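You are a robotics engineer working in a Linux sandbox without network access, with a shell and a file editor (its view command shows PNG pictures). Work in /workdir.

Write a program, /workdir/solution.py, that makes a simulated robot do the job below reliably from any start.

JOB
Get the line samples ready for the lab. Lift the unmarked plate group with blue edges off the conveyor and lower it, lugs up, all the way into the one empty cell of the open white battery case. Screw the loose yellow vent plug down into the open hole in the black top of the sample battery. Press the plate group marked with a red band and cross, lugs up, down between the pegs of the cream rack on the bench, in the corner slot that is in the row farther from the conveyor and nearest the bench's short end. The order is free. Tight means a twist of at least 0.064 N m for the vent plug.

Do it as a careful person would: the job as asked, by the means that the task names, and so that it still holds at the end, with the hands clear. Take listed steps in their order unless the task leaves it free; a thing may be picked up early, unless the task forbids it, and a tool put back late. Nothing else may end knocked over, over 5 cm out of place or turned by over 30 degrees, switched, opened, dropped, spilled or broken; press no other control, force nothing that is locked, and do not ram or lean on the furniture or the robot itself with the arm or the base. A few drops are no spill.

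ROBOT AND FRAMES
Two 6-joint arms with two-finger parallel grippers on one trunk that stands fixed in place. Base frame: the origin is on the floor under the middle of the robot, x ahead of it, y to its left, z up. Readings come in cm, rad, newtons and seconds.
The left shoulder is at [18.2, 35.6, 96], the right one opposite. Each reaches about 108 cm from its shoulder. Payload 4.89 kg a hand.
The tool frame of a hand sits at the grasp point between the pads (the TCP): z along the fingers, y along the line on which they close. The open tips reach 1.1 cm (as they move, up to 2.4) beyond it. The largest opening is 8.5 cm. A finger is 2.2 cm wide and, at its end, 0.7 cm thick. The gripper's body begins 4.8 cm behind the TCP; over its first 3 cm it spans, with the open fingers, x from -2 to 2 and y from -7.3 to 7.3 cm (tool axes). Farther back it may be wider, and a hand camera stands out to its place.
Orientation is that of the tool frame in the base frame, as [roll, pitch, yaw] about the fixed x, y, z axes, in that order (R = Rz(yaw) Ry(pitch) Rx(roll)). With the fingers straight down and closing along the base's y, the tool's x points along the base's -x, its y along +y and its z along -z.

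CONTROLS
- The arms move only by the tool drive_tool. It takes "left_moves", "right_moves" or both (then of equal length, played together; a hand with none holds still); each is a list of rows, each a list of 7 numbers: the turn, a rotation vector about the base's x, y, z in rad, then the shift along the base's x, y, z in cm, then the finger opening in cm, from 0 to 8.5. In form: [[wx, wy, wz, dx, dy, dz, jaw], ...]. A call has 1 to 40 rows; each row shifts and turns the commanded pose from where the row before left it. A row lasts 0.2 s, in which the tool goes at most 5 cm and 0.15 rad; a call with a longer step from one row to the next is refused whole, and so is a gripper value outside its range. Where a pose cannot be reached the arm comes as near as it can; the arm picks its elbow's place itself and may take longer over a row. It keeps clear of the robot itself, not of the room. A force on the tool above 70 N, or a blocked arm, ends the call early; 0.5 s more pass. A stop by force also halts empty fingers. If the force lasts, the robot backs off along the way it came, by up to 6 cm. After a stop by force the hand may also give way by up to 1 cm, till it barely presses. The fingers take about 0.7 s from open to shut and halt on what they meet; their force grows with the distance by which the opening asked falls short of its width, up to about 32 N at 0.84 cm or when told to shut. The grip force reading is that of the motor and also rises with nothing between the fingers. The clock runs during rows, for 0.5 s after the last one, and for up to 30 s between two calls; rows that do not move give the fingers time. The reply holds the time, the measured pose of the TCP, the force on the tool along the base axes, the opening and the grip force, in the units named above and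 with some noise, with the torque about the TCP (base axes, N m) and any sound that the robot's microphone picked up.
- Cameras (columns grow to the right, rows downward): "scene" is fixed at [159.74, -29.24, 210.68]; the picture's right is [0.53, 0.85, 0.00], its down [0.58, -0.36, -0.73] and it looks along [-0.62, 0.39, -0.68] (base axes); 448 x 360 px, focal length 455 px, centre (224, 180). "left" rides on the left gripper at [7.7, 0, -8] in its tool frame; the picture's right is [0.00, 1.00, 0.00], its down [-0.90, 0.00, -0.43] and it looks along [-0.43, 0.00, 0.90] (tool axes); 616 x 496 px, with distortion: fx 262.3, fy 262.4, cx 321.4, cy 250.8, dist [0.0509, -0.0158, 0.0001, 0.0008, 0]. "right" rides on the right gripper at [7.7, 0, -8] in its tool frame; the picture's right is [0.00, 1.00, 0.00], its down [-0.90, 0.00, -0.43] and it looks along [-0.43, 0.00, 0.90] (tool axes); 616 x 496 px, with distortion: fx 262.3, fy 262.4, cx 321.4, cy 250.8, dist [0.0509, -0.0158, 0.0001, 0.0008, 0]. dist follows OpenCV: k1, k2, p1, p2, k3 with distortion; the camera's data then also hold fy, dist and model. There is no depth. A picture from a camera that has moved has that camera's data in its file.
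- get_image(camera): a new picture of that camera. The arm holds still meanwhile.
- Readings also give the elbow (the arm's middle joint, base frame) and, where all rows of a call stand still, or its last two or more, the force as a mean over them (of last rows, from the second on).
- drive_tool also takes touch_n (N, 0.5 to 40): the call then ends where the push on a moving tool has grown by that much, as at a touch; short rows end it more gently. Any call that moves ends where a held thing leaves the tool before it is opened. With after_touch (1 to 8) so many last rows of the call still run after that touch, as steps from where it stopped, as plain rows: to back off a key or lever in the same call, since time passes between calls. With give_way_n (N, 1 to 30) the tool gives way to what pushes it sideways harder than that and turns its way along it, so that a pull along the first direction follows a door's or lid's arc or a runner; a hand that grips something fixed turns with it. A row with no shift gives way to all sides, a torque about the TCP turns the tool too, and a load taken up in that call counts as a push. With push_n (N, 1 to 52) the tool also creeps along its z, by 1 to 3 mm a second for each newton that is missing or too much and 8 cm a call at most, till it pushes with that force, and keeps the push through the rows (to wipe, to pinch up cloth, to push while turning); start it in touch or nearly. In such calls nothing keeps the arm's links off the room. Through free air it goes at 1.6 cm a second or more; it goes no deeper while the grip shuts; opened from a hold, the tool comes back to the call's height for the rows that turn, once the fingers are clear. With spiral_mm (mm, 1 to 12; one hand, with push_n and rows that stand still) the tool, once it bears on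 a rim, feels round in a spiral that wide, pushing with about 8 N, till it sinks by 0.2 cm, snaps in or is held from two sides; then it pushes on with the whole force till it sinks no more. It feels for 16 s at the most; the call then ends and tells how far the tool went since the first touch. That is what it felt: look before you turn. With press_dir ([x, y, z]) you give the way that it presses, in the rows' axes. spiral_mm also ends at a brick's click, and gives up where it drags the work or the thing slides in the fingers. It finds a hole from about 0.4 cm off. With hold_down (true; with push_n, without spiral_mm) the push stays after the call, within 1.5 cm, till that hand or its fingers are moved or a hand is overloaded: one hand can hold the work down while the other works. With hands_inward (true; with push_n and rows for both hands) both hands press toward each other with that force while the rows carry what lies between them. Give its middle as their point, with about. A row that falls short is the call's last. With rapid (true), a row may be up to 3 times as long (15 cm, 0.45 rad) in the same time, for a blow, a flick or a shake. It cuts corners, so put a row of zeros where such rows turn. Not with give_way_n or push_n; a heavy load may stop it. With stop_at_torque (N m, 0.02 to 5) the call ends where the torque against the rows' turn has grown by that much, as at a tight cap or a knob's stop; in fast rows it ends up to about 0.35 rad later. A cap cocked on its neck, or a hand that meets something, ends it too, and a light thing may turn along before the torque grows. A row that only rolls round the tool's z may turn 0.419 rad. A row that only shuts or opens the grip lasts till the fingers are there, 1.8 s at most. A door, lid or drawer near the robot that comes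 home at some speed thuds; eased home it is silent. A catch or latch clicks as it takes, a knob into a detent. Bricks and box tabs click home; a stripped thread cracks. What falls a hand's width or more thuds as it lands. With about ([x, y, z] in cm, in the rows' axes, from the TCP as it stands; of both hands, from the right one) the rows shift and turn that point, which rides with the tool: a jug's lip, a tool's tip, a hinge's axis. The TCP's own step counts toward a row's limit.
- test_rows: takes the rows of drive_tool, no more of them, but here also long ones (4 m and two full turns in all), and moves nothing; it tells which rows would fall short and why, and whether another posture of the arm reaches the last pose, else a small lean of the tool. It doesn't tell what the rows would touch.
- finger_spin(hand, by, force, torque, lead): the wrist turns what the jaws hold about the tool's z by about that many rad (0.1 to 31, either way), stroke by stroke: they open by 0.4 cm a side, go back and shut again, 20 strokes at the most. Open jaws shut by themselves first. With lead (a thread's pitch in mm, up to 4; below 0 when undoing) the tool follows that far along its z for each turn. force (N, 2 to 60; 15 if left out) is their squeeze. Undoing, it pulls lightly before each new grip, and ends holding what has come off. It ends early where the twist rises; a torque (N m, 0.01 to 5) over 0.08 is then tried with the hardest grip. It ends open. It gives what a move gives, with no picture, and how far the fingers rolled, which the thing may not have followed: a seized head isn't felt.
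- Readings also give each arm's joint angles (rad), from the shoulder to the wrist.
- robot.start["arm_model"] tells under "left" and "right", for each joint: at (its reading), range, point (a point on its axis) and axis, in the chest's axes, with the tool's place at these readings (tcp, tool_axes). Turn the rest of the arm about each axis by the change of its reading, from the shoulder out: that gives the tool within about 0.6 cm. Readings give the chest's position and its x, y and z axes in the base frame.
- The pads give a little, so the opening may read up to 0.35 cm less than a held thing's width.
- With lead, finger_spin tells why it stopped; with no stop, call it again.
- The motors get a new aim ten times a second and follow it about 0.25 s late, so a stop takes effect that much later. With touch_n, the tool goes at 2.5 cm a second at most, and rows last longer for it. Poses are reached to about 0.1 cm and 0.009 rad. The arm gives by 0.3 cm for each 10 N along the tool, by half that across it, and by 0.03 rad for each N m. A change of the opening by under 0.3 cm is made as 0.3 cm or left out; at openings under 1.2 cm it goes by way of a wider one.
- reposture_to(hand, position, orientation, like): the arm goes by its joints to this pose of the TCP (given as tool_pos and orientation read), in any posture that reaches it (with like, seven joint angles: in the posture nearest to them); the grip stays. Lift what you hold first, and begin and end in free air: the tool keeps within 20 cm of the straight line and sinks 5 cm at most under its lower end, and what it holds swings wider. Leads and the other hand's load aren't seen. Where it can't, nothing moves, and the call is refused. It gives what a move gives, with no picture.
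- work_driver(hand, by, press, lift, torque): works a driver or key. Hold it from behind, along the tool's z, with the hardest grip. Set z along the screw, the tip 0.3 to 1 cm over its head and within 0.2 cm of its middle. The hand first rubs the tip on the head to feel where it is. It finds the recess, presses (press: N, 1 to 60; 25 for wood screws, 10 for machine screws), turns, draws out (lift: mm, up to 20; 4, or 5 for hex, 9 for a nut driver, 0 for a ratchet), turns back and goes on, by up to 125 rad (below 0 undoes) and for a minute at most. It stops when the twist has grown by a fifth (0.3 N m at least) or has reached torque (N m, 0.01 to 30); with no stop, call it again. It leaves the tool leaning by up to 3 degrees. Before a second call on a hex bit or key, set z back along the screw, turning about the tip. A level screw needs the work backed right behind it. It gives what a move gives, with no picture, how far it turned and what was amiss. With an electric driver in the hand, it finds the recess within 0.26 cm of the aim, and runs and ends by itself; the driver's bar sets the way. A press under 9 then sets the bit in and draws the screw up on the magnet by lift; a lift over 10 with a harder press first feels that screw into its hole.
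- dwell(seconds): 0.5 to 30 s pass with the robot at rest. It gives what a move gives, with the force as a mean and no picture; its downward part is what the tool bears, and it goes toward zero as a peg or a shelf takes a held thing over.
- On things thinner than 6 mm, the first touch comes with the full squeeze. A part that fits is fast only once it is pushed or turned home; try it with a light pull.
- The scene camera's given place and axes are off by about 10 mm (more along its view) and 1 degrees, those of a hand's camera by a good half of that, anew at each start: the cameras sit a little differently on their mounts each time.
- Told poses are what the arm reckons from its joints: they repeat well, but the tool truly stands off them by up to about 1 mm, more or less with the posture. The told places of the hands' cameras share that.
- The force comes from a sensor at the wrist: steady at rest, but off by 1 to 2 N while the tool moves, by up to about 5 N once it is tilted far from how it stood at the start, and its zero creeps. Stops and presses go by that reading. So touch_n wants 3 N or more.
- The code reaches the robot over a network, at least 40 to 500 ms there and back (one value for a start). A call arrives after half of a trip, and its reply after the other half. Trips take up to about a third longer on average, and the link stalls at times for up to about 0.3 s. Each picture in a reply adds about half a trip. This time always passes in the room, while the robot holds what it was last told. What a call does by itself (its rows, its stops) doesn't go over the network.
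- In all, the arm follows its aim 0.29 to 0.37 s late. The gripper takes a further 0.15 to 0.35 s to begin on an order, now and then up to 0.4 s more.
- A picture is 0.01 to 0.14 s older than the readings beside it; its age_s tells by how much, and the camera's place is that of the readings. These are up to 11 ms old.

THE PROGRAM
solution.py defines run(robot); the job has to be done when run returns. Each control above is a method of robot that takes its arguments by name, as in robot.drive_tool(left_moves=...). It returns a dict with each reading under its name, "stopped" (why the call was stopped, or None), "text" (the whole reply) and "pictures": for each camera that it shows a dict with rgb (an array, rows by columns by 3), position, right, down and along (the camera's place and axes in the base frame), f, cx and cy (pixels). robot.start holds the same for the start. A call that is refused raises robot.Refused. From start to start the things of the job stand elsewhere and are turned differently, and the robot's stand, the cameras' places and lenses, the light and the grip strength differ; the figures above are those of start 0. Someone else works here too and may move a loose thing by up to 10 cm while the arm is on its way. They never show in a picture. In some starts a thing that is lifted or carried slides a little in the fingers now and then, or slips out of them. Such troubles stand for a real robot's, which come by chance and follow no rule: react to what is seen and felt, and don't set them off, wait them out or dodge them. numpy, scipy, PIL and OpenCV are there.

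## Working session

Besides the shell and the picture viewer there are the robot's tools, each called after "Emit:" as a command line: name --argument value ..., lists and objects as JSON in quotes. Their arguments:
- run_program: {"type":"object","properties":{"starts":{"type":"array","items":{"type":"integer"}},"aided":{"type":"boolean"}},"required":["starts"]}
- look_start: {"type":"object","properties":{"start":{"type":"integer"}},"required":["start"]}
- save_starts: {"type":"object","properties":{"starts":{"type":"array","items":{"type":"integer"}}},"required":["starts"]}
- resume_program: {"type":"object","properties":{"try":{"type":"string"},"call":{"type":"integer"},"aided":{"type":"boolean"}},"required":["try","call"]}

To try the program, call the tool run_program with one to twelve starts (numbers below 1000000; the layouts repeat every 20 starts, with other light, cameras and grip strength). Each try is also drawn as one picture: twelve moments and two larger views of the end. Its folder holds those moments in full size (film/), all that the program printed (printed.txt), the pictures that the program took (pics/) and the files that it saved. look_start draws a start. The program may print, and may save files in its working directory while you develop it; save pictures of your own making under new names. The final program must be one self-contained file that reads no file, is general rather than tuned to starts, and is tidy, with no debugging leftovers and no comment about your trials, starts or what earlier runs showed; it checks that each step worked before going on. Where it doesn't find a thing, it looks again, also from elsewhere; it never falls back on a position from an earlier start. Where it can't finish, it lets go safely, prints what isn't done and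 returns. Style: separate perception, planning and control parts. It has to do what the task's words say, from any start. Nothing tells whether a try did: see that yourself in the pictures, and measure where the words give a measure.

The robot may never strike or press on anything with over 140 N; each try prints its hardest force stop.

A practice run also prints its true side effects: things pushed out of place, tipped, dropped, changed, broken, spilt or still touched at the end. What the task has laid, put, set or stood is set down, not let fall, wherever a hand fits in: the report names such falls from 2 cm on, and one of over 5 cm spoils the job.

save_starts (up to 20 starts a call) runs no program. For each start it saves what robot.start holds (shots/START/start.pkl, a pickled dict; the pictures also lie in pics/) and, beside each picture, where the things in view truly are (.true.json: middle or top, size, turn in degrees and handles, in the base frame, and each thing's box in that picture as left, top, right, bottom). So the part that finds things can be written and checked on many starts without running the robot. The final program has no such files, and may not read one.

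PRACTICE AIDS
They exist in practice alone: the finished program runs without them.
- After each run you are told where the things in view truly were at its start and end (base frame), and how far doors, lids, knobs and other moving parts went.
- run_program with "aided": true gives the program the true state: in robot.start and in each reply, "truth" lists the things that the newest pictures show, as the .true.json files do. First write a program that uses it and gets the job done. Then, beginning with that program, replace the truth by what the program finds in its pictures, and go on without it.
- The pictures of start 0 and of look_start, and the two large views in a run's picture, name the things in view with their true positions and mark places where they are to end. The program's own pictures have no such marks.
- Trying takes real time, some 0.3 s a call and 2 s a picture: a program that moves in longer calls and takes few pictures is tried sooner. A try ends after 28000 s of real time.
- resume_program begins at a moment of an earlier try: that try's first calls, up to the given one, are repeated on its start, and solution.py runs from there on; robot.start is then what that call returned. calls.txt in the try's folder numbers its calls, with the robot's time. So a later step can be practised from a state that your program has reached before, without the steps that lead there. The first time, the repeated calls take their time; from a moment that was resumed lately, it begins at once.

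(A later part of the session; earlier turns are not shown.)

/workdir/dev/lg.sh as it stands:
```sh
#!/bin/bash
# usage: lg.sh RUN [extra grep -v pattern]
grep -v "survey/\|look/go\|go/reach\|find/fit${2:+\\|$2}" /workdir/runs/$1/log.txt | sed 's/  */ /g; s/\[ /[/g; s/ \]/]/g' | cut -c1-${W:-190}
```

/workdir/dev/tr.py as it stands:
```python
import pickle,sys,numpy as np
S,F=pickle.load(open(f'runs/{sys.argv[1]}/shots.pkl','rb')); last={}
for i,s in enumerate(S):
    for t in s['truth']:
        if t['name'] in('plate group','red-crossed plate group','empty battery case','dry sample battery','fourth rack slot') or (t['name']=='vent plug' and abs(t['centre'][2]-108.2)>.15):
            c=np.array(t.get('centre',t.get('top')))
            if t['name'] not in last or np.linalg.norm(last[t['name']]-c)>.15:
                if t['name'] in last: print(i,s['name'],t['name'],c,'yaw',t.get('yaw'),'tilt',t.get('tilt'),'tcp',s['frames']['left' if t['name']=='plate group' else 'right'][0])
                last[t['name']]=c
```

```bash
cd /workdir; dev/lg.sh 023_start0 'screw' | sed -n '/line_up/,$p'; for s in 1 2 3 5 6 7 8; do echo == $s; dev/lg.sh 023_start$s | grep 'hand_over/shift\|hand_over/grip\|line_up/meas\|enter/shift.*TOUCH' | grep -v "^#[0-9]* [0-9]* r work/hand_over/shift [^{]*$" | cut -c1-150; done
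```

```text
== 1
#140 286 r work/hand_over/shift [73.83 12.74 107.18] 45/20.6 F [1.1 -2. 8.9] T [0.02 0.14 0.04] g 1.2 24.4 {'touch_n': 14} 
#142 289 r work/hand_over/grip [73.76 12.84 107.2] 45/20.6 F [-2. 1. 1.1] T [0.09 0.14 0.03] g 1.64 0.0 
== 2
#156 319 r work/hand_over/shift [78.66 12.62 107.07] 45/25.6 F [-0.7 -0.7 7.6] T [0.06 0.06 0.02] g 1.2 31.4 {'touch_n': 14} 
#158 323 r work/hand_over/grip [78.58 12.73 107.08] 45/25.6 F [-2.9 1.3 -1.2] T [0.1 -0.01 0.04] g 1.64 0.1 
== 3
#139 342 r work/hand_over/shift [66.81 20.01 107.1] 45/20.6 F [-0.2 -1.5 7.4] T [0.14 -0.08 -0.02] g 1.19 43.9 {'touch_n': 14} 
#141 346 r work/hand_over/grip [66.73 20.12 107.16] 45/20.7 F [-3.4 1.2 -1.2] T [0.15 -0.14 -0.01] g 1.65 0.0 
== 5
#165 378 r work/hand_over/shift [79.17 18.19 107.05] 45/35.8 F [3.6 0.9 7.1] T [-0.19 0.23 0.01] g 1.19 23.7 {'touch_n': 14} 
#167 382 r work/hand_over/grip [79.06 18.3 107.07] 45/35.7 F [-1.1 2.3 -0.2] T [-0.08 0.25 0.07] g 1.58 0.1 
== 6
#139 302 r work/hand_over/shift [70.09 16.04 107.08] 45/20.2 F [-1.3 0.6 8.9] T [0. 0.04 -0.07] g 1.19 35.6 {'touch_n': 14} 
#141 306 r work/hand_over/grip [69.97 16.15 107.07] 45/20.2 F [-3.3 2.2 0.7] T [0.06 0.01 0.] g 1.6 0.0 
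== 7
#282 632 r work/hand_over/shift [81.94 9.48 107.19] 45/25.7 F [1.8 0.2 6.4] T [0.05 -0.01 -0.07] g 1.2 36.0 {'touch_n': 14} 
#284 635 r work/hand_over/grip [81.87 9.59 107.23] 45/25.6 F [-2.7 2.3 -1.] T [-0.01 -0.01 -0.03] g 1.64 0.2 
== 8
#45 97 r work/enter/shift [75.39 5.38 107.08] 46/20.1 F [0.1 0.8 -13.1] T [-0.08 0.01 -0.04] g 3.8 44.3 {'touch_n': 4} TOUCH
#50 104 r work/enter/shift [75.21 5.18 107.31] 46/20.0 F [0.1 0.8 -10.5] T [-0.05 0.02 -0.01] g 3.8 43.8 {'touch_n': 4} TOUCH
#258 566 l work/enter/shift [62.28 22.19 118.33] -45/50.3 F [0. -0.1 -13.3] T [0.01 0.01 -0.06] g 3.8 43.3 {'touch_n': 4} TOUCH
#264 572 l work/enter/shift [62.19 22.08 119.83] -45/50.1 F [0.3 -0.7 -11.1] T [0.06 0.1 -0.04] g 3.8 42.9 {'touch_n': 4} TOUCH
#269 578 l work/enter/shift [62.02 21.89 119.86] -45/50.2 F [0.4 -0.3 -11.3] T [0.15 0.05 -0.05] g 3.8 42.8 {'touch_n': 4} TOUCH
#274 584 l work/enter/shift [61.87 21.74 119.85] -45/50.1 F [0.1 -0.5 -11.2] T [0.07 0.06 -0.04] g 3.8 43.6 {'touch_n': 4} TOUCH
#279 589 l work/enter/shift [61.65 21.8 119.83] -45/50.0 F [0.4 0.3 -11.2] T [0.13 0.15 -0.13] g 3.8 43.2 {'touch_n': 4} TOUCH
#284 594 l work/enter/shift [61.53 21.67 119.86] -45/50.1 F [0.4 -0.9 -11.1] T [0.05 0.07 -0.02] g 3.8 43.0 {'touch_n': 4} TOUCH
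#290 602 l work/enter/shift [61.39 21.44 119.83] -45/50.1 F [0.3 -0.5 -11.3] T [0.12 0.05 -0.03] g 3.8 43.4 {'touch_n': 4} TOUCH
#295 607 l work/enter/shift [61.63 21.61 119.82] -45/50.0 F [0. -0.7 -11.3] T [0.05 0.06 -0.02] g 3.8 43.4 {'touch_n': 4} TOUCH
#326 676 l work/enter/shift [62.4 22.17 120.15] -45/50.1 F [0.4 -0.4 -13.] T [0.02 -0.03 -0.06] g 3.8 43.1 {'touch_n': 4} TOUCH
#332 683 l work/enter/shift [62.06 22.18 119.57] -46/50.0 F [-0.3 -0.6 -11.8] T [-0.11 -0.06 -0.05] g 3.8 43.4 {'touch_n': 4} TOUCH
#337 689 l work/enter/shift [61.96 22.26 119.59] -45/50.3 F [0.5 -0.8 -11.7] T [-0.01 -0.03 -0.02] g 3.8 43.3 {'touch_n': 4} TOUCH
#343 696 l work/enter/shift [62.1 22.31 119.57] -45/50.0 F [-0.3 0.5 -10.3] T [0.01 -0.01 -0.06] g 3.8 43.6 {'touch_n': 4} TOUCH
#360 729 r work/hand_over/shift [65.44 18.48 106.97] 44/15.0 F [1.1 1.1 5.9] T [0.03 0.15 0.02] g 1.2 43.6 {'touch_n': 14} 
#362 732 r work/hand_over/grip [65.27 18.61 106.96] 45/15.0 F [-1.3 3.9 -1.] T [-0.06 0.2 0.06] g 1.6 0.1 
```

```bash
cd /workdir; for s in 0 1 2 3 5 6 7 8; do echo == $s; python dev/tr.py 023_start$s | grep -v 'vent plug' | cut -c1-150;  grep -h 'left the tool' runs/023_start$s/log.txt | grep '^#' | sed 's/  */ /g'| cut -c1-130; done; grep -B3 -A1 'no free way' runs/023_start8/log.txt | head -8 | cut -c1-150;  grep -B3 -A1 'no free way' runs/023_start7/log.txt | head -8 | cut -c1-150
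```

```text
== 0
17 work red-crossed plate group [ 82.7   5.6 106. ] yaw 45.0 tilt 0 tcp [ 82.6    5.41 110.5 ]
18 is_done/locate/look red-crossed plate group [82.5  5.6 98.3] yaw 45.0 tilt 0 tcp [ 75.93   5.4  113.18]
33 work/line_up/look plate group [ 70.4  22.  116.5] yaw -45.0 tilt 0 tcp [ 69.63  22.76 122.23]
36 is_done/locate/look plate group [70.3 22.4 97.9] yaw -45.0 tilt 0 tcp [ 70.56  19.13 121.25]
== 1
17 work red-crossed plate group [ 82.7  -1.4 106.1] yaw 45.0 tilt 1 tcp [ 82.39  -1.66 110.59]
18 is_done/locate/look red-crossed plate group [82.7 -1.5 98.3] yaw 45.0 tilt 0 tcp [ 77.58  -1.21 113.66]
33 work/line_up/look plate group [ 71.4  16.  116.6] yaw -45.0 tilt 0 tcp [ 70.85  16.59 122.28]
36 is_done/locate/look plate group [71.3 16.3 97.9] yaw -45.0 tilt 0 tcp [ 71.49  12.78 121.45]
== 2
17 is_done/locate/look red-crossed plate group [48.4 -1.6 97.5] yaw 45.0 tilt 0 tcp [ 81.1   -1.37 110.29]
22 work red-crossed plate group [ 82.7  -1.5 106.2] yaw 45.0 tilt 0 tcp [ 82.43  -1.75 110.69]
23 is_done/locate/look red-crossed plate group [82.5 -1.6 98.3] yaw 45.0 tilt 0 tcp [ 77.62  -1.26 113.61]
38 work/line_up/look plate group [ 76.3  15.8 116.6] yaw -45.0 tilt 1 tcp [ 75.59  16.45 122.24]
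41 is_done/locate/look plate group [76.1 16.2 97.9] yaw -45.0 tilt 0 tcp [ 75.14  13.73 121.48]
#40 86 r work/lift/move [ 48.21 -1.98 109.26] 46/20.2 F [ 0.1 -0.6 -0.8] T [ 0.06 -0.02 0.01] g 0.0 25.8 stopped in row 9 (right h
== 3
17 work red-crossed plate group [ 75.6   5.7 106.2] yaw 45.0 tilt 0 tcp [ 75.29   5.58 110.67]
18 is_done/locate/look red-crossed plate group [75.7  5.7 98.3] yaw 45.0 tilt 0 tcp [ 72.5    5.52 113.94]
33 work/line_up/look plate group [ 64.2  23.3 116.6] yaw -45.0 tilt 1 tcp [ 63.69  23.71 122.22]
36 is_done/locate/look plate group [64.3 23.4 97.9] yaw -45.0 tilt 0 tcp [ 64.44  20.09 121.34]
== 5
17 work red-crossed plate group [ 82.7  -1.4 106.2] yaw 46.0 tilt 0 tcp [ 82.46  -1.58 110.65]
18 is_done/locate/look red-crossed plate group [82.7 -1.4 98.3] yaw 46.0 tilt 0 tcp [ 77.51  -1.13 113.8 ]
33 work/line_up/look plate group [ 77.   21.5 116.6] yaw -45.0 tilt 0 tcp [ 76.25  22.17 122.36]
36 is_done/locate/look plate group [76.7 21.7 97.9] yaw -45.0 tilt 0 tcp [ 76.12  19.37 121.57]
== 6
17 work red-crossed plate group [ 79.1   2.1 106. ] yaw 45.0 tilt 0 tcp [ 78.89   1.85 110.56]
18 is_done/locate/look red-crossed plate group [79.   2.  98.3] yaw 46.0 tilt 0 tcp [ 75.95   1.94 114.06]
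33 work/line_up/look plate group [ 67.5  19.4 116.7] yaw -45.0 tilt 1 tcp [ 67.07  19.8  122.27]
36 is_done/locate/look plate group [67.4 19.4 97.9] yaw -45.0 tilt 0 tcp [ 67.71  16.16 121.37]
== 7
17 work red-crossed plate group [ 86.2  -5.1 106.1] yaw 45.0 tilt 0 tcp [ 86.03  -5.23 110.56]
18 is_done/locate/look red-crossed plate group [86.2 -5.  98.3] yaw 45.0 tilt 0 tcp [ 81.24  -4.55 113.64]
89 within_reach/locate/look plate group [106.9  46.5  99.5] yaw 47.0 tilt 0 tcp [101.12  45.46 114.26]
97 work/line_up/look plate group [ 79.4  12.9 115.6] yaw -45.0 tilt 2 tcp [ 78.75  13.49 122.19]
100 is_done/locate/look plate group [79.4 13.  97.9] yaw -45.0 tilt 0 tcp [ 77.6   11.53 121.46]
#246 554 l work/lift/move [105.33 44.62 109.12] 47/53.9 F [-0.6 2.5 -0.6] T [-0.1 -0.16 -0.24] g 0.0 26.0 stopped in row 6 (left h
== 8
17 work red-crossed plate group [ 75.6   5.8 106.1] yaw 45.0 tilt 0 tcp [ 75.4    5.51 110.53]
18 is_done/locate/look red-crossed plate group [75.4  5.7 98.3] yaw 45.0 tilt 0 tcp [ 72.46   5.31 114.01]
91 work/line_up/look plate group [ 62.8  21.6 116.7] yaw -45.0 tilt 0 tcp [ 62.4   22.27 122.29]
94 is_done/locate/look plate group [100.5  61.2  99.5] yaw 44.0 tilt 0 tcp [ 63.03  18.69 121.42]
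99 work/line_up/look plate group [ 62.9  21.6 116.7] yaw -45.0 tilt 0 tcp [ 62.52  22.18 122.3 ]
102 is_done/locate/look plate group [62.7 21.8 97.9] yaw -46.0 tilt 0 tcp [ 63.13  18.67 121.42]
  fit find/fit [26, 27] [85.36 10.28 90.  ] 45.4 pitch -0.0 moved [ 0.1  -0.06  0.  ] 0.41/0.13/268 
#79 167 r go/reach/move [ 47.52 -15.6  139.96] -18/0.1 F [ 0.3 -0.3  0. ] T [ 0.06  0.04 -0.02] g 8.52 0.1  
#81 170 r go/reach/move [ 45.51  -3.71 134.08] 57/-15.3 F [ 0.6 -0.7  0.1] T [ 0.1   0.09 -0.02] g 8.52 0.0  
PRINT Trying to press the red-marked plate group into the rack: no free way for the right hand.
#83 172 r recover/let_go/grip [ 45.53  -3.71 134.06] 57/-15.3 F [ 0.9 -0.1 -0.3] T [-0.01  0.13 -0.03] g 7.04 0.1  
--
  fit find/fit [38, 39] [85.39 10.28 90.  ] 45.4 pitch -0.0 moved [ 0.12 -0.08  0.  ] 0.41/0.13/265 
#104 223 r go/reach/move [ 47.51 -15.74 140.02] -18/0.4 F [ 0.6  0.2 -0.4] T [-0.02  0.09 -0.03] g 8.52 0.0  
  fit find/fit [26, 27] [96.12 -0.35 90.  ] 45.2 pitch -0.0 moved [-0.16  0.02  0.  ] 0.41/0.12/253 
#69 156 r go/reach/move [ 47.48 -15.66 140.04] -18/0.2 F [ 1.3  0.2 -0.1] T [-0.02  0.21  0.03] g 8.53 0.0  
#71 159 r go/reach/move [ 45.52  -3.69 133.94] 57/-15.3 F [ 0.6 -0.3 -0.1] T [ 0.07  0.1  -0.02] g 8.53 0.1  
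PRINT Trying to press the red-marked plate group into the rack: no free way for the right hand.
#73 162 r recover/let_go/grip [ 45.49  -3.71 133.95] 57/-15.2 F [ 1.  -0.4  0.2] T [ 0.1   0.17 -0.03] g 7.04 0.0  
--
  fit find/fit [38, 39] [96.11 -0.31 90.  ] 45.4 pitch -0.0 moved [-0.14  0.06  0.  ] 0.40/0.12/252 
#94 214 r go/reach/move [ 47.44 -15.66 139.98] -18/-0.0 F [ 1.1  0.5 -0.3] T [-0.06  0.16  0.  ] g 8.53 0.1  
```

```bash
cd /workdir/dev; wc -l s*.py dbg.py; cat b.sh ed.py lg.sh; cat s1_geom.py s2a_cam.py
```

```text
  117 s1_geom.py
  150 s2a_cam.py
  195 s2b_fit.py
  200 s2c_things.py
  175 s3_plan.py
  155 s3b_grips.py
   81 s4_ctrl.py
  120 s5a_place.py
  356 s5b_job.py
   13 sh.py
   43 dbg.py
 1605 total
#!/bin/bash
cd /workdir; cat dev/s[1-5]*.py dev/dbg.py $@ > solution.py; python -m pyflakes solution.py 2>/dev/null | head; python -c "import ast;ast.parse(open('solution.py').read())"
import glob
def sub(a,b):
    fs=[f for f in glob.glob('/workdir/dev/s[1-5]*.py') if a in open(f).read()]
    assert len(fs)==1 and open(fs[0]).read().count(a)==1,(fs,a)
    s=open(fs[0]).read(); open(fs[0],'w').write(s.replace(a,b))
def cut(a,z,b):
    fs=[f for f in glob.glob('/workdir/dev/s[1-5]*.py') if a in open(f).read()]
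    assert len(fs)==1 and open(fs[0]).read().count(a)==1,(fs,a)
    s=open(fs[0]).read(); i=s.index(a); j=len(s) if z is None else s.index(z,i+1); open(fs[0],'w').write(s[:i]+b+s[j:])
#!/bin/bash
# usage: lg.sh RUN [extra grep -v pattern]
grep -v "survey/\|look/go\|go/reach\|find/fit${2:+\\|$2}" /workdir/runs/$1/log.txt | sed 's/  */ /g; s/\[ /[/g; s/ \]/]/g' | cut -c1-${W:-190}
"""Gets the line samples ready for the lab.

The program has four parts: the sizes of the things and of the robot, perception, planning and control.
The job at the end of the file puts them together. Lengths are in cm, angles in degrees, forces in N.
"""
import itertools
from dataclasses import dataclass, replace
from functools import cache, cached_property

import cv2
import numpy as np
from scipy.optimize import least_squares
from scipy.sparse.csgraph import dijkstra
from scipy.spatial.distance import cdist
from scipy.spatial.transform import Rotation

# ======================================================================================================
# Sizes and small helpers
# ======================================================================================================

UP = np.array([0.0, 0.0, 1.0])
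BENCH_Z, BELT_Z = 90.0, 92.0

GROUP = np.array([11.8, 3.8, 13.3])          # body of a plate group: length, thickness, height
LUG_X, LUG_WIDTH, LUG_HEIGHT = 4.35, 1.2, 1.8
CASE = np.array([27.7, 12.9, 16.0])
CASE_FLOOR, CELLS, PITCH = 0.4, 6, 4.54      # the vent holes have the pitch of the cells
BATTERY = np.array([28.4, 13.7, 17.4])
PLUG_RADIUS, PLUG_HEIGHT = 1.35, 1.6
RACK, RACK_PLATE = np.array([36.4, 31.2, 5.6]), 0.8
THREAD_LEAD = 0.4


class Trouble(Exception):
    """A step did not work out; the message says what was seen or felt."""


def direction(heading):
    a = np.radians(heading)
    return np.array([np.cos(a), np.sin(a), 0.0])


def bearing(vector):
    return float(np.degrees(np.arctan2(vector[1], vector[0])))


def wrap(angle, period=360.0):
    return (angle + period / 2) % period - period / 2


def turn(heading):
    return Rotation.from_euler('z', heading, degrees=True).as_matrix()


def at_height(point, z):
    return np.array([point[0], point[1], z], float)


def sind(angle):
    return np.sin(np.radians(angle))


def cosd(angle):
    return np.cos(np.radians(angle))


@dataclass
class Pose:
    """A tool pose whose fingers close level: they lean from straight down by `tilt` toward `heading`."""
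    point: np.ndarray
    heading: float
    tilt: float

    @classmethod
    def of(cls, point, axes, near_heading):
        heading = near_heading + wrap(bearing(axes[:, 1]) - 90 - near_heading)
        return cls(point, heading, float(np.degrees(np.arctan2(axes[:, 2] @ direction(heading), -axes[2, 2]))))

    @property
    def axes(self):
        return Rotation.from_euler('ZY', [self.heading, 180 - self.tilt], degrees=True).as_matrix()

    def shifted(self, shift):
        return replace(self, point=self.point + shift)

    def drawn_back(self, distance):
        return self.shifted(-distance * self.axes[:, 2])

    def turned_about(self, centre, angle):
        return Pose(centre + turn(angle) @ (self.point - centre), self.heading + angle, self.tilt)


@dataclass
class Box:
    """An upright box: the middle of its foot, the heading of its first side, its size and its corners' radius."""
    foot: np.ndarray
    heading: float
    size: np.ndarray
    rounding: float = 0.0

    @property
    def top(self):
        return self.foot + self.size[2] * UP

    def point(self, x, y=0.0, z=0.0):
        return self.foot + turn(self.heading) @ [x, y, z]

    def facing(self, heading):
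        return replace(self, heading=heading)

    def distance(self, points):
        d = np.abs((points - self.foot) @ turn(self.heading) - [0, 0, self.size[2] / 2]) - np.asarray(self.size) / 2
        flat = d[..., :2] + self.rounding
        flat = np.linalg.norm(np.maximum(flat, 0), axis=-1) + np.minimum(flat.max(axis=-1), 0) - self.rounding
        return np.hypot(np.maximum(flat, 0), np.maximum(d[..., 2], 0)) + np.minimum(np.maximum(flat, d[..., 2]), 0)


# ======================================================================================================
# Perception: pictures and camera mounts
# ======================================================================================================

class View:
    """One picture of a hand camera, with the camera's place corrected by the measured mount."""

    def __init__(self, picture, gap):
        self.rgb = np.ascontiguousarray(picture['rgb'], np.uint8)
        self.told_place = np.array(picture['position'], float)
        self.told_axes = Rotation.from_matrix(
            np.array([picture['right'], picture['down'], picture['along']]).T).as_matrix()
        self.lens = np.array([[picture['f'], 0, picture['cx'] - 0.5],
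                              [0, picture.get('fy', picture['f']), picture['cy'] - 0.5], [0, 0, 1]])
        self.distortion = np.array(picture.get('dist', np.zeros(5)), float)
        self.free = free_of_fingers(self.rgb.shape[:2], gap)
        self.layers = {}
        self.mount(np.zeros(6))

    def mount(self, error):
        self.axes = self.told_axes @ Rotation.from_rotvec(error[:3]).as_matrix()
        self.place = self.told_place + self.told_axes @ error[3:]

    def normalised(self, pixels):
        flat = cv2.undistortPoints(np.asarray(pixels, float).reshape(-1, 1, 2), self.lens, self.distortion)
        return np.c_[flat.reshape(-1, 2), np.ones(len(flat))]

    def project(self, points):
        """Pixels of points; what lies behind or far beside the camera comes out far off the picture."""
        q = (points - self.place) @ self.axes
        x = q[..., :2] / np.maximum(q[..., 2:], 0.4 * np.linalg.norm(q[..., :2], axis=-1, keepdims=True) + 1e-6)
        k1, k2, p1, p2, k3 = self.distortion
        a, b = x[..., :1], x[..., 1:]
        r2 = np.minimum(a * a + b * b, 2.6)
        x = x * (1 + r2 * (k1 + r2 * (k2 + r2 * k3))) + np.concatenate(
            [2 * p1 * a * b + p2 * (r2 + 2 * a * a), p1 * (r2 + 2 * b * b) + 2 * p2 * a * b], -1)
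        return x * np.diag(self.lens)[:2] + self.lens[:2, 2]

    def sees(self, pixels):
        return sample(self.free, pixels) > 254

    def layer(self, name):
        """The picture reduced to one quality, such as its lightness or how yellow it is."""
        if name not in self.layers:
            self.layers[name] = LAYERS[name](*cv2.split(self.balanced)).astype(np.float32)
        return self.layers[name]

    @cached_property
    def balanced(self):
        """Colours from 0 to about 1, with the light surfaces made grey."""
        rgb = cv2.GaussianBlur(self.rgb.astype(np.float32), (0, 0), 0.7)
        pixels = rgb[self.free > 0][::7]
        high, low = pixels.max(1), pixels.min(1)
        plain = pixels[(low > 0.6 * high) & (high < 248) & (high > 70)]
        white = np.median(plain / plain.mean(1, keepdims=True), 0) if len(plain) > 200 else np.ones(3)
        return (rgb / white / np.clip(np.percentile(high, 90), 140, 240)).astype(np.float32)

    @cached_property
    def features(self):
        grey = cv2.createCLAHE(2.0, (4, 4)).apply(cv2.cvtColor(self.rgb, cv2.COLOR_RGB2GRAY))
        finder = cv2.SIFT_create(1500, contrastThreshold=0.015, enable_precise_upscale=True)
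        points, marks = finder.detectAndCompute(grey, cv2.erode(self.free, np.ones((15, 15), np.uint8)))
        if len(points) < 2:
            return np.zeros((0, 3)), np.zeros(0), np.zeros((0, 128))
        return (self.normalised([p.pt for p in points]), np.array([p.size for p in points]),
                np.sqrt(marks / marks.sum(1, keepdims=True)))


def relief(image, operation, width):
    return cv2.morphologyEx(image, operation, cv2.getStructuringElement(cv2.MORPH_ELLIPSE, (width, width)))


LAYERS = {
    'light': lambda r, g, b: (r + g + b) / 3,
    'dark': lambda r, g, b: 1 - (r + g + b) / 3,
    'black': lambda r, g, b: np.clip((0.55 - np.maximum(np.maximum(r, g), b)) / 0.15, 0, 1),
    'light lines': lambda r, g, b: np.clip(relief((r + g + b) / 3, cv2.MORPH_TOPHAT, 9) / 0.15, 0, 1),
    'dark spots': lambda r, g, b: np.clip(relief((r + g + b) / 3, cv2.MORPH_BLACKHAT, 25) / 0.25, 0, 1),
    'yellow': lambda r, g, b: np.clip(2.5 * (np.minimum(r, 1.15 * g) - b - 4 * np.maximum(0.86 * r - g, 0)) / (r + 0.1) - 0.4, 0, 1),
    'red': lambda r, g, b: np.clip(2.5 * (r - np.maximum(g, b) - np.maximum(g - b, 0)) / (r + 0.1) - 0.2, 0, 1),
    'violet': lambda r, g, b: np.clip((0.95 * b - np.maximum(r, g) - 3 * np.maximum(g - r - 0.03 * b, 0)) / 0.18, 0, 1),
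}


def sample(image, pixels):
    """Values of an image at pixels of any array shape; zero outside it."""
    flat = np.asarray(pixels, np.float32).reshape(-1, 2)
    rows = np.resize(flat, (len(flat) // 1024 + 1, 1024, 2)) if len(flat) else np.zeros((1, 1, 2), np.float32)
    return cv2.remap(image, rows, None, cv2.INTER_LINEAR).reshape(-1)[:len(flat)].reshape(np.shape(pixels)[:-1])


def free_of_fingers(shape, gap):
    """Mask of the part of a hand camera's picture that the fingers do not cover."""
    mask = np.full(shape, 255, np.uint8)
    share = np.clip(gap / 8.5, 0, 1)
    shut = np.array([(-4, 276), (38, 276), (62, 342), (125, 360), (330, 492), (330, 500), (-4, 500)])
    wide = np.array([(84, 292), (130, 292), (176, 352), (240, 376), (330, 392), (330, 500), (104, 500)])
    outline = shut + share * (wide - shut)
    for side in (-1, 1):
        cv2.fillPoly(mask, [np.round(outline * [side, 1] + [320, 0]).astype(np.int32)], 0)
    mask[425:] = 0
    mask[[0, 1]] = mask[:, [0, 1, -2, -1]] = 0
    return cv2.erode(mask, np.ones((13, 13), np.uint8))


def off_epipolar(a, b, in_a, in_b):
    """How far, in pixels, pairs of image points are from showing one point in space."""
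    base = b.place - a.place
    line_a = np.cross(in_b @ b.axes.T, base) @ a.axes
    line_b = np.cross(base, in_a @ a.axes.T) @ b.axes
    norm = np.sqrt((line_a[:, :2] ** 2).sum(1) + (line_b[:, :2] ** 2).sum(1) + 1e-9)
    return (line_b * in_b).sum(1) / norm * a.lens[0, 0]


def matches(a, b):
    (rays_a, size_a, marks_a), (rays_b, size_b, marks_b) = a.features, b.features
    if not len(rays_a) or not len(rays_b) or np.linalg.norm(a.place - b.place) < 3:
        return None
    likeness = marks_a @ marks_b.T
    i, j = np.arange(len(rays_a)), likeness.argmax(1)
    best, mutual = likeness[i, j], likeness.argmax(0)[j] == i
    likeness[i, j] = 0
    good = mutual & (1 - best < 0.64 * (1 - likeness.max(1)))
    good &= np.abs(off_epipolar(a, b, rays_a[i], rays_b[j])) < 15
    i, j = i[good], j[good]
    return a, b, rays_a[i], rays_b[j], 1 / np.hypot(1, (size_a[i] + size_b[j]) / 12)


class Camera:
    """A hand camera. It learns how it sits on its mount from features that several of its pictures share."""
    SPREAD = np.array([0.01, 0.01, 0.01, 0.5, 0.5, 0.5])

    def __init__(self):
        self.views, self.pairs, self.error = [], [], np.zeros(6)

    def add(self, view):
        self.pairs += [pair for pair in (matches(other, view) for other in self.views) if pair and len(pair[2]) > 5]
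        self.views.append(view)

    def calibrate(self):
        def misfit(error):
            for view in self.views:
                view.mount(error)
            return np.concatenate([off_epipolar(*pair[:4]) * pair[4] for pair in self.pairs] + [0.3 * error / self.SPREAD])

        for tolerance in (3.0, 1.0, 0.3):
            self.error = least_squares(misfit, self.error, loss='cauchy', f_scale=tolerance, x_scale=self.SPREAD).x
        misfit(self.error)
```

```bash
cd /workdir/dev; cat s2b_fit.py s2c_things.py
```

```text
# ======================================================================================================
# Perception: finding things from above, and fitting their edges
# ======================================================================================================

class Ground:
    """A patch of the room seen from above, onto which the pictures are laid at a given height."""
    CELL = 0.25

    def __init__(self, views, low=(15, -80), high=(135, 90)):
        self.views, self.low = views, np.array(low, float)
        self.grid = np.stack(np.meshgrid(*(np.arange(a, b, self.CELL) for a, b in zip(low, high))), -1)

    def evidence(self, layer, *levels):
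        """How well the pictures agree that a quality is there; what few pictures see counts for less."""
        total, count = np.zeros((2, *self.grid.shape[:2]), np.float32)
        for view, z in itertools.product(self.views, levels):
            points = np.dstack([self.grid, np.full(self.grid.shape[:2], z)])
            pixels = view.project(points)
            seen = view.sees(pixels) & (np.linalg.norm(points - view.place, axis=-1) < 75)
            total += seen * np.sqrt(sample(view.layer(layer), pixels).clip(0))
            count += seen
        return (total / (count + 0.3 * len(levels))) ** 2

    def stencil(self, patches, heading, radius):
        """Patches (x, y, length, width, weight) as a kernel; each weight is spread over its patch."""
        n = int(radius / self.CELL) + 1
        local = np.stack(np.meshgrid(*[np.arange(-n, n + 1) * self.CELL] * 2), -1) @ turn(heading)[:2, :2]
        kernel = np.zeros(local.shape[:2], np.float32)
        for x, y, length, width, weight in patches:
            inside = np.clip((np.array([length, width]) / 2 - np.abs(local - [x, y])) / self.CELL + 0.5, 0, 1).prod(-1)
            kernel += weight * inside / inside.sum()
        return kernel

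    def search(self, clues, headings, count=3, apart=3.0):
        """The best places (score, point, heading) for clues, which are pairs of an evidence map and patches."""
        radius = max(np.hypot(abs(x) + a / 2, abs(y) + b / 2) for _, patches in clues for x, y, a, b, _ in patches)
        best, angle = np.full((2, *self.grid.shape[:2]), -9.0)
        for heading in headings:
            score = sum(cv2.filter2D(image, -1, self.stencil(patches, heading, radius), borderType=cv2.BORDER_CONSTANT)
                        for image, patches in clues)
            angle[score > best] = heading
            best = np.maximum(best, score)
        places = []
        for _ in range(count):
            peak = np.unravel_index(best.argmax(), best.shape)
            places.append((float(best[peak]), self.grid[peak], float(angle[peak])))
            best[np.linalg.norm(self.grid - self.grid[peak], axis=-1) < apart] = -9.0
        return places


@dataclass
class Edges:
    """Sample points on edges of a thing, in its own frame, that show as a step or a line in one layer."""
    layer: str
    points: np.ndarray
    tangents: np.ndarray
    inward: np.ndarray      # toward the side where the layer is high
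    faces: np.ndarray       # two normals: the edge shows where the first faces the camera and the second does not
    line_width: float = 0.0


def edges(layer, segments, spacing=0.5, line_width=0.0):
    """Edges from segments (start, end, inward, shown face, hidden face)."""
    rows = []
    for a, b, *rest in (np.array(segment, float) for segment in segments):
        count = max(1, int(np.linalg.norm(b - a) / spacing))
        rows += [[a + (b - a) * (k + 0.5) / count, (b - a) / np.linalg.norm(b - a), *rest] for k in range(count)]
    rows = np.array(rows)
    return Edges(layer, rows[:, 0], rows[:, 1], rows[:, 2], rows[:, 3:], line_width)


def mirrored(segments):
    """The segments with their mirror images in x and y."""
    return [np.array(segment) * [x, y, 1] for segment in segments for x in (-1, 1) for y in (-1, 1)]


def box_outline(low, high, keep):
    """The edges of a box whose shown and hidden face `keep` accepts."""
    corners, segments = np.array([low, high], float), []
    for (i, j), first, second in itertools.product(itertools.permutations(range(3), 2), (0, 1), (0, 1)):
        a, b = corners.copy()
        a[i] = b[i] = corners[first, i]
        a[j] = b[j] = corners[second, j]
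        faces = (2 * first - 1) * np.eye(3)[i], (2 * second - 1) * np.eye(3)[j]
        if keep(*faces):
            segments.append((a, b, -faces[0] - faces[1], *faces))
    return segments


def painted(corners):
    """The edges of a convex patch on a level face."""
    corners = np.array(corners, float)
    return [(a, b, corners.mean(0) - (a + b) / 2, UP, -UP) for a, b in zip(corners, np.roll(corners, -1, 0))]


def rectangle(length, width, z):
    return [(x * length / 2, y * width / 2, z) for x, y in ((-1, -1), (1, -1), (1, 1), (-1, 1))]


def cylinder_outline(x, y, radius, height, foot=0.0):
    segments = []
    for angle, (z, cap) in itertools.product(range(0, 360, 15), ((foot, -UP), (foot + height, UP))):
        out, across = direction(angle), 0.1 * direction(angle + 90)
        middle = np.array([x, y, z]) + radius * out
        segments += [(middle - across, middle + across, -out - cap, *faces) for faces in ((out, cap), (cap, out))]
    return segments


@dataclass
class Fit:
    point: np.ndarray
    axes: np.ndarray
    score: float            # near 1 where the edges that should show do so, near 0 where none does
    weakest: float          # the same for the part of the model that agrees least
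    samples: int

    def box(self, size):
        return Box(self.point, bearing(self.axes[:, 0]), size)


PROFILE = np.linspace(-1, 1, 81)
PIVOT = 10 * UP             # a held group leans about a point near the fingers


def nudged(point, axes, step):
    """A pose after a step (x, y, z, and turns about x, y, z in degrees) in its own frame."""
    turned = axes @ Rotation.from_rotvec(step[3:], degrees=True).as_matrix()
    return point + axes @ step[:3] + (axes - turned) @ PIVOT, turned


def probe(view, part, point, axes, spans, screens):
    """Edge strength across each visible sample, and how far along that profile a step of the pose moves it."""
    world = point + part.points @ axes.T
    toward = view.place - world
    distance = np.linalg.norm(toward, axis=1)
    facing = np.einsum('nkj,nj->nk', part.faces @ axes.T, toward) / distance[:, None]
    flat = (part.faces[:, 0] == -part.faces[:, 1]).all(1)
    pixels = view.project(world)
    shown = (facing[:, 0] > 0.25 * flat) & (facing[:, 1] < 0) & view.sees(pixels) & (distance < 70)
    for screen in screens:
        sight = world[:, None] + toward[:, None] * np.linspace(0.04, 0.9, 16)[:, None]
        shown &= screen.distance(sight.reshape(-1, 3)).reshape(len(world), -1).min(1) > 0
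    if not shown.any():
        return None
    local, world, pixels, scale = part.points[shown], world[shown], pixels[shown], view.lens[0, 0] / distance[shown]
    run = view.project(world + 0.05 * part.tangents[shown] @ axes.T) - pixels
    run /= np.linalg.norm(run, axis=1, keepdims=True) + 1e-9
    across = run[:, ::-1] * [1, -1]
    across *= np.sign(((view.project(world + 0.05 * part.inward[shown] @ axes.T) - pixels) * across).sum(1))[:, None]
    moves = np.zeros((len(world), 6))
    for k in np.flatnonzero(spans):
        moved, turned = nudged(point, axes, 0.01 * np.eye(6)[k])
        moves[:, k] = ((view.project(moved + local @ turned.T) - pixels) * across).sum(1) / 0.01
    extent = np.maximum(np.abs(moves) @ spans, 4.0)
    blur = np.maximum(np.maximum(extent / 14, 1.0), 0.04 * scale)

    def values(offset):
        centres = pixels[:, None] + (PROFILE * extent[:, None] + offset[:, None])[..., None] * across[:, None]
        spread = (0.12 * scale).clip(1.0, 4.0)[:, None, None] * run[:, None]
        return sum(sample(view.layer(part.layer), centres + k * spread) for k in (-1, 0, 1)) / 3

    if part.line_width:
        half = np.maximum(part.line_width * scale, 1.5 * blur)
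        strength = values(0 * half) - (values(half) + values(-half)) / 2
    else:
        strength = (values(blur) - values(-blur) + values(0.5 * blur) - values(-0.5 * blur)) / 1.5
    strength = strength.clip(0) * view.sees(pixels[:, None] + (PROFILE * extent[:, None])[..., None] * across[:, None])
    strength /= strength.max(1, keepdims=True) + 0.04
    return strength, moves / extent[:, None], np.sqrt(scale / 10).clip(0.5, 1.3)


def fit_edges(views, model, point, axes, spans, screens=(), finest=0.04):
    """Moves a model, by up to about `spans`, to where its edges agree best with the pictures."""
    spans = np.array(spans, float)
    free = np.flatnonzero(spans)
    ticks = np.linspace(-1, 1, 9 if len(free) < 4 else 7)
    steps = np.zeros((len(ticks) ** len(free), 6))
    steps[:, free] = list(itertools.product(ticks, repeat=len(free)))
    while True:
        found = [(*seen, np.full(len(seen[0]), k)) for view in views for k, part in enumerate(model)
                 if (seen := probe(view, part, point, axes, spans, screens))]
        if not found:
            return Fit(point, axes, 0.0, 0.0, 0)
        strength, moves, weight, part = (np.concatenate(column) for column in zip(*found))
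        index = ((moves * spans).astype(np.float32) @ steps.T.astype(np.float32) * 40 + 40.5).astype(np.intp)
        agreement = np.take_along_axis(strength, index, 1)
        scores = weight @ agreement / weight.sum() - 0.002 * (steps ** 2).sum(1)
        best = scores.argmax()
        point, axes = nudged(point, axes, steps[best] * spans)
        if spans[:3].max() < 4 * finest:
            weakest = min(agreement[part == k, best].mean() for k in set(part))
            return Fit(point, axes, float(scores[best]), float(weakest), len(weight))
        spans = spans * 0.5


# ======================================================================================================
# Perception: the things of the job
# ======================================================================================================

CELL_X = (np.arange(CELLS) - (CELLS - 1) / 2) * PITCH
VENT_Y = 2.27
SLOTS = [(x, y) for x in (-10.25, 10.25) for y in (-11.25, -3.75, 3.75, 11.25)]
END, SIDE = np.eye(3)[:2]


def pegs_of(slot):
    """The pegs round a slot of the rack, as (x, y, length, width)."""
    x, y = slot
    return [(x + a, y + b, 1.4, 0.6) for a in (-3.5, 3.5) for b in (-2.45, 2.45)] + [(x + a, y, 0.6, 2.2) for a in (-6.5, 6.5)]


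def upright(first, second):
    return first[2] == second[2] == 0


def upper(first, second):
    return first[2] + second[2] > 0


def upper_without(face):
    return lambda first, second: upper(first, second) and not (first + second) @ face


def rim_edges(normal, offsets, half):
    """The tops of thin white walls: lines when seen from above, steps at their far side when seen at a slant."""
    out, up = cosd(30) * normal, sind(30) * UP
    walls = [(x * normal + CASE[2] * UP - half, x * normal + CASE[2] * UP + half) for x in offsets]
    return [edges('light', [(a, b, normal, out + up, out - up) for a, b in walls], line_width=0.9),
            edges('light', [(a + 0.14 * k * normal, b + 0.14 * k * normal, -k * normal - UP, UP, k * out + up)
                            for a, b in walls for k in (-1, 1)])]


PEGS = [peg for slot in SLOTS for peg in pegs_of(slot)]
SEPARATORS = mirrored([((5.85, 1.55, 0.5), (5.85, 1.55, 13), -END - SIDE, END, SIDE),
                       ((5.85, 1.55, 0.5), (5.85, 1.55, 13), -END - SIDE, 0.7 * (END + SIDE), END),
                       ((5.5, 1.6, 0.5), (5.5, 1.6, 12), END - SIDE, END, -SIDE),
                       ((5.9, 0, 0.4), (5.9, 1.5, 0.4), UP, END, -UP),
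                       ((5.8, 0, 13.6), (5.8, 1.5, 13.6), -UP, END, UP),
                       ((0, 1.5, 13.6), (3.4, 1.5, 13.6), -UP - SIDE, UP, SIDE),
                       ((0, 1.5, 13.6), (3.4, 1.5, 13.6), -UP - SIDE, SIDE, UP),
                       ((0, 1.8, 12.8), (5.2, 1.8, 12.8), UP - SIDE, SIDE, -SIDE)])
SEAMS = [((5.85 * x, y, 1), (5.85 * x, y, 12.8), SIDE, x * END, -x * END) for x in (-1, 1) for y in 0.68 * np.arange(-2, 3)]
PLATES = box_outline((-5.35, -1.9, 0), (5.35, 1.9, 12.3), lambda a, b: (a[1] or b[1]) and not upper(a, b))
CROSSES = mirrored([((-4, 1.85, 1.95), (4, 1.85, 10.05), UP, SIDE, -SIDE)])
BLUE_GROUP_MODEL = [edges('violet', SEPARATORS, 0.4), edges('violet', SEAMS, 1.0, 0.34)]
RED_GROUP_MODEL = [edges('violet', SEPARATORS, 0.8), edges('dark', PLATES, 0.8), edges('red', CROSSES, 1.0, 0.9),
                   edges('red', painted(rectangle(2.5, 3.5, GROUP[2])), 0.2)]
CASE_MODEL = rim_edges(END, np.r_[CELL_X - PITCH / 2, CELL_X[-1] + PITCH / 2] * 1.005, 6.1 * SIDE)
CASE_MODEL += rim_edges(SIDE, (-6.3, 6.3), 13.5 * END)
RACK_MODEL = [edges('dark', [side for x, y, a, b in pegs_of(slot) for side in box_outline(
    (x - a / 2, y - b / 2, RACK_PLATE + 0.2), (x + a / 2, y + b / 2, RACK_PLATE + 3.6), upright)], 1.6) for slot in SLOTS]
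PLUG_MODEL = [edges('yellow', cylinder_outline(0, 0, PLUG_RADIUS, PLUG_HEIGHT - 0.15))]
BATTERY_MODEL = [edges('dark', box_outline((-14.1, -6.8, 15.6), (14.1, 6.8, 17.3), upper_without(face)), 1.0) for face in (END, SIDE)]
BATTERY_MODEL += [edges('yellow', [s for x in CELL_X for s in cylinder_outline(x, VENT_Y, PLUG_RADIUS, PLUG_HEIGHT, BATTERY[2])])]


def search_red_group(ground, level):
    band = [(0, 0, 2.3, 3.2, 1.0), (-3, 0, 2, 3, -0.5), (3, 0, 2, 3, -0.5)]
    body = [(-3, 0, 3, 3, 0.5), (3, 0, 3, 3, 0.5), (0, -3.2, 10, 1.5, -0.5), (0, 3.2, 10, 1.5, -0.5)]
    top = level + GROUP[2]
    return ground.search([(ground.evidence('red', top), band), (ground.evidence('violet', top), body)], range(0, 180, 10))


def search_blue_group(ground, level):
    body = [(0, 0, 11.5, 3, 1.0), (0, -3.2, 11, 2, -0.4), (0, 3.2, 11, 2, -0.4), (-8, 0, 3, 3, -0.2), (8, 0, 3, 3, -0.2)]
    top = level + GROUP[2]
    return ground.search([(ground.evidence('violet', top - 0.3), body), (ground.evidence('red', top), [(0, 0, 3, 3, -2.0)])],
                         range(0, 180, 10), count=4)


def search_case(ground, level):
    lines = [(x, 0, 0.5, 12.5, 0.1) for x in np.r_[CELL_X - PITCH / 2, CELL_X[-1] + PITCH / 2]]
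    lines += [(0, y, 27, 0.5, 0.2) for y in (-6.3, 6.3)] + [(0, y, 27, 0.6, -0.2) for y in (-7.1, -5.5, 5.5, 7.1)]
    lines += [(x, 0, 0.6, 13, -0.15) for x in (-14.4, 14.4)]
    return ground.search([(ground.evidence('light lines', level + CASE[2]), lines)], range(0, 180, 3))


def search_rack(ground, level):
    pegs = [(x, y, a + 0.3, b + 0.3, 1 / len(PEGS)) for x, y, a, b in PEGS] + [(0, 0, *RACK[:2], -1.0)]
    return ground.search([(ground.evidence('dark spots', level + 1.5, level + 3), pegs)], range(0, 180, 3))


def search_plug(ground, level):
    disc = [(0, 0, 2, 2, 1.0)] + [(x, y, 1.5, 1.5, -0.25) for x, y in ((3, 0), (-3, 0), (0, 3), (0, -3))]
    return ground.search([(ground.evidence('yellow', level + PLUG_HEIGHT / 2), disc)], [0])


def search_battery(ground, level):
    row = [(x, VENT_Y, 2, 2, 0.2) for x in CELL_X]
    lid = [(0, -2.5, 19, 5, 0.4), (0, 5.2, 26, 2, 0.2), (-13, 0, 1.6, 5, 0.2), (13, 0, 1.6, 5, 0.2),
           (0, 8.5, 26, 2, -0.2), (0, -8.5, 26, 2, -0.2), (-16, 0, 3, 12, -0.2), (16, 0, 3, 12, -0.2)]
    top = level + BATTERY[2]
    return ground.search([(ground.evidence('yellow', top + 1.0), row), (ground.evidence('black', top), lid)], range(0, 360, 4))


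@dataclass(frozen=True, eq=False)
class Kind:
    """What is known about a thing before it is seen."""
    name: str
    size: tuple
    level: float
    search: object
    model: list
    least_score: float
    least_part: float = 0.0
    turn_span: float = 6.0

    def fit(self, views, foot, heading, screens, span=1.3):
        return fit_edges(views, self.model, foot, turn(heading), [span, span, 0, 0, 0, self.turn_span], screens)

    def convincing(self, fit):
        return fit.samples >= 20 and fit.score >= self.least_score and fit.weakest >= self.least_part

    def refit(self, views, box, screens):
        """The thing's exact place if it still stands at about `box`, else None."""
        fit = self.fit(views, box.foot, box.heading, screens)
        return fit.box(self.size) if self.convincing(fit) and np.linalg.norm(fit.point - box.foot) < 1.8 else None

    def find(self, views, screens):
        """The thing's place anywhere in the pictures, or None."""
        found = []
        for strength, point, heading in self.search(Ground(views), self.level):
            fit = self.fit(views, at_height(point, self.level), heading, screens)
            if self.convincing(fit):
                found.append((strength * (fit.score + fit.weakest), fit))
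        return max(found, key=lambda pair: pair[0])[1].box(self.size) if found else None


WITH_LUGS = GROUP + LUG_HEIGHT * UP
RED_GROUP = Kind('red-marked plate group', WITH_LUGS, BENCH_Z, search_red_group, RED_GROUP_MODEL, 0.45)
BLUE_GROUP = Kind('blue-edged plate group', WITH_LUGS, BELT_Z, search_blue_group, BLUE_GROUP_MODEL, 0.55)
OPEN_CASE = Kind('open case', CASE, BENCH_Z, search_case, CASE_MODEL, 0.52)
PEG_RACK = Kind('rack', RACK, BENCH_Z, search_rack, RACK_MODEL, 0.36, 0.17)
LOOSE_PLUG = Kind('loose vent plug', (2.7, 2.7, PLUG_HEIGHT), BENCH_Z, search_plug, PLUG_MODEL, 0.68, turn_span=0)
SAMPLE_BATTERY = Kind('sample battery', BATTERY + 2.3 * UP, BENCH_Z, search_battery, BATTERY_MODEL, 0.35, 0.2)


@dataclass
class Hold:
    """How a thing sits in a hand: its foot and axes in the tool frame."""
    point: np.ndarray
    axes: np.ndarray

    @classmethod
    def of(cls, point, axes, tcp, tool_axes):
        return cls((point - tcp) @ tool_axes, tool_axes.T @ axes)

    def seen_from(self, tcp, tool_axes):
        return tcp + tool_axes @ self.point, tool_axes @ self.axes

    def pose_for(self, hand, box):
        """The tool pose at which the thing stands upright as `box`."""
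        axes = turn(box.heading) @ self.axes.T
        return unwound(hand, Pose.of(box.foot - axes @ self.point, axes, 0.0))


def cell_texture(views, case, x):
    """How strongly the top of a cell is striped by plates."""
    points = np.array([[case.point(x + a, y, 13.6) for a in np.arange(-1.5, 1.5, 0.1)] for y in np.arange(-3, 3.1, 0.5)])
    stripes = []
    for view in views:
        sight = view.place - points
        at_rim = (points + sight * (CASE[2] - 13.6) / sight[..., 2:] - case.foot) @ turn(case.heading)
        pixels = view.project(points)
        seen = view.sees(pixels) & (np.abs(at_rim[..., :2] - [x, 0]) < [1.8, 5.8]).all(-1) & (np.linalg.norm(sight, axis=-1) < 40)
        light = sample(view.layer('light'), pixels)
        stripes += list(np.abs(light[:, :-6] + light[:, 6:] - 2 * light[:, 3:-3])[seen[:, :-6] & seen[:, 6:]])
    return np.mean(stripes) if len(stripes) > 30 else np.inf


def empty_cells(views, case):
    """The places along the case of the cells that show no plates."""
    texture = np.array([cell_texture(views, case, x) for x in CELL_X])
    if not np.isfinite(texture).all():
        raise Trouble('the pictures do not show all cells of the case')
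    return list(CELL_X[texture < 0.3 * np.median(texture)])


def open_vents(views, battery):
    """The places along the battery of the vents that show dark, without a plug."""
    def dark(x):
        pixels = [view.project(battery.point(x, VENT_Y, BATTERY[2] + 1.2)) for view in views]
        values = [sample(view.layer('black'), pixel) for view, pixel in zip(views, pixels) if view.sees(pixel)]
        return bool(values) and np.mean(values) > 0.4

    return [x for x in CELL_X if dark(x)]


def rack_slot(rack, conveyor):
    """The corner slot in the row farther from the conveyor, at the end of the bench where the robot stands."""
    x = max((-10.25, 10.25), key=lambda x: abs((rack.point(x) - conveyor.foot) @ direction(conveyor.heading)))
    y = min((-11.25, 11.25), key=lambda y: np.linalg.norm(rack.point(x, y)[:2]))
    return Box(rack.point(x, y, RACK_PLATE), rack.heading, WITH_LUGS)
```

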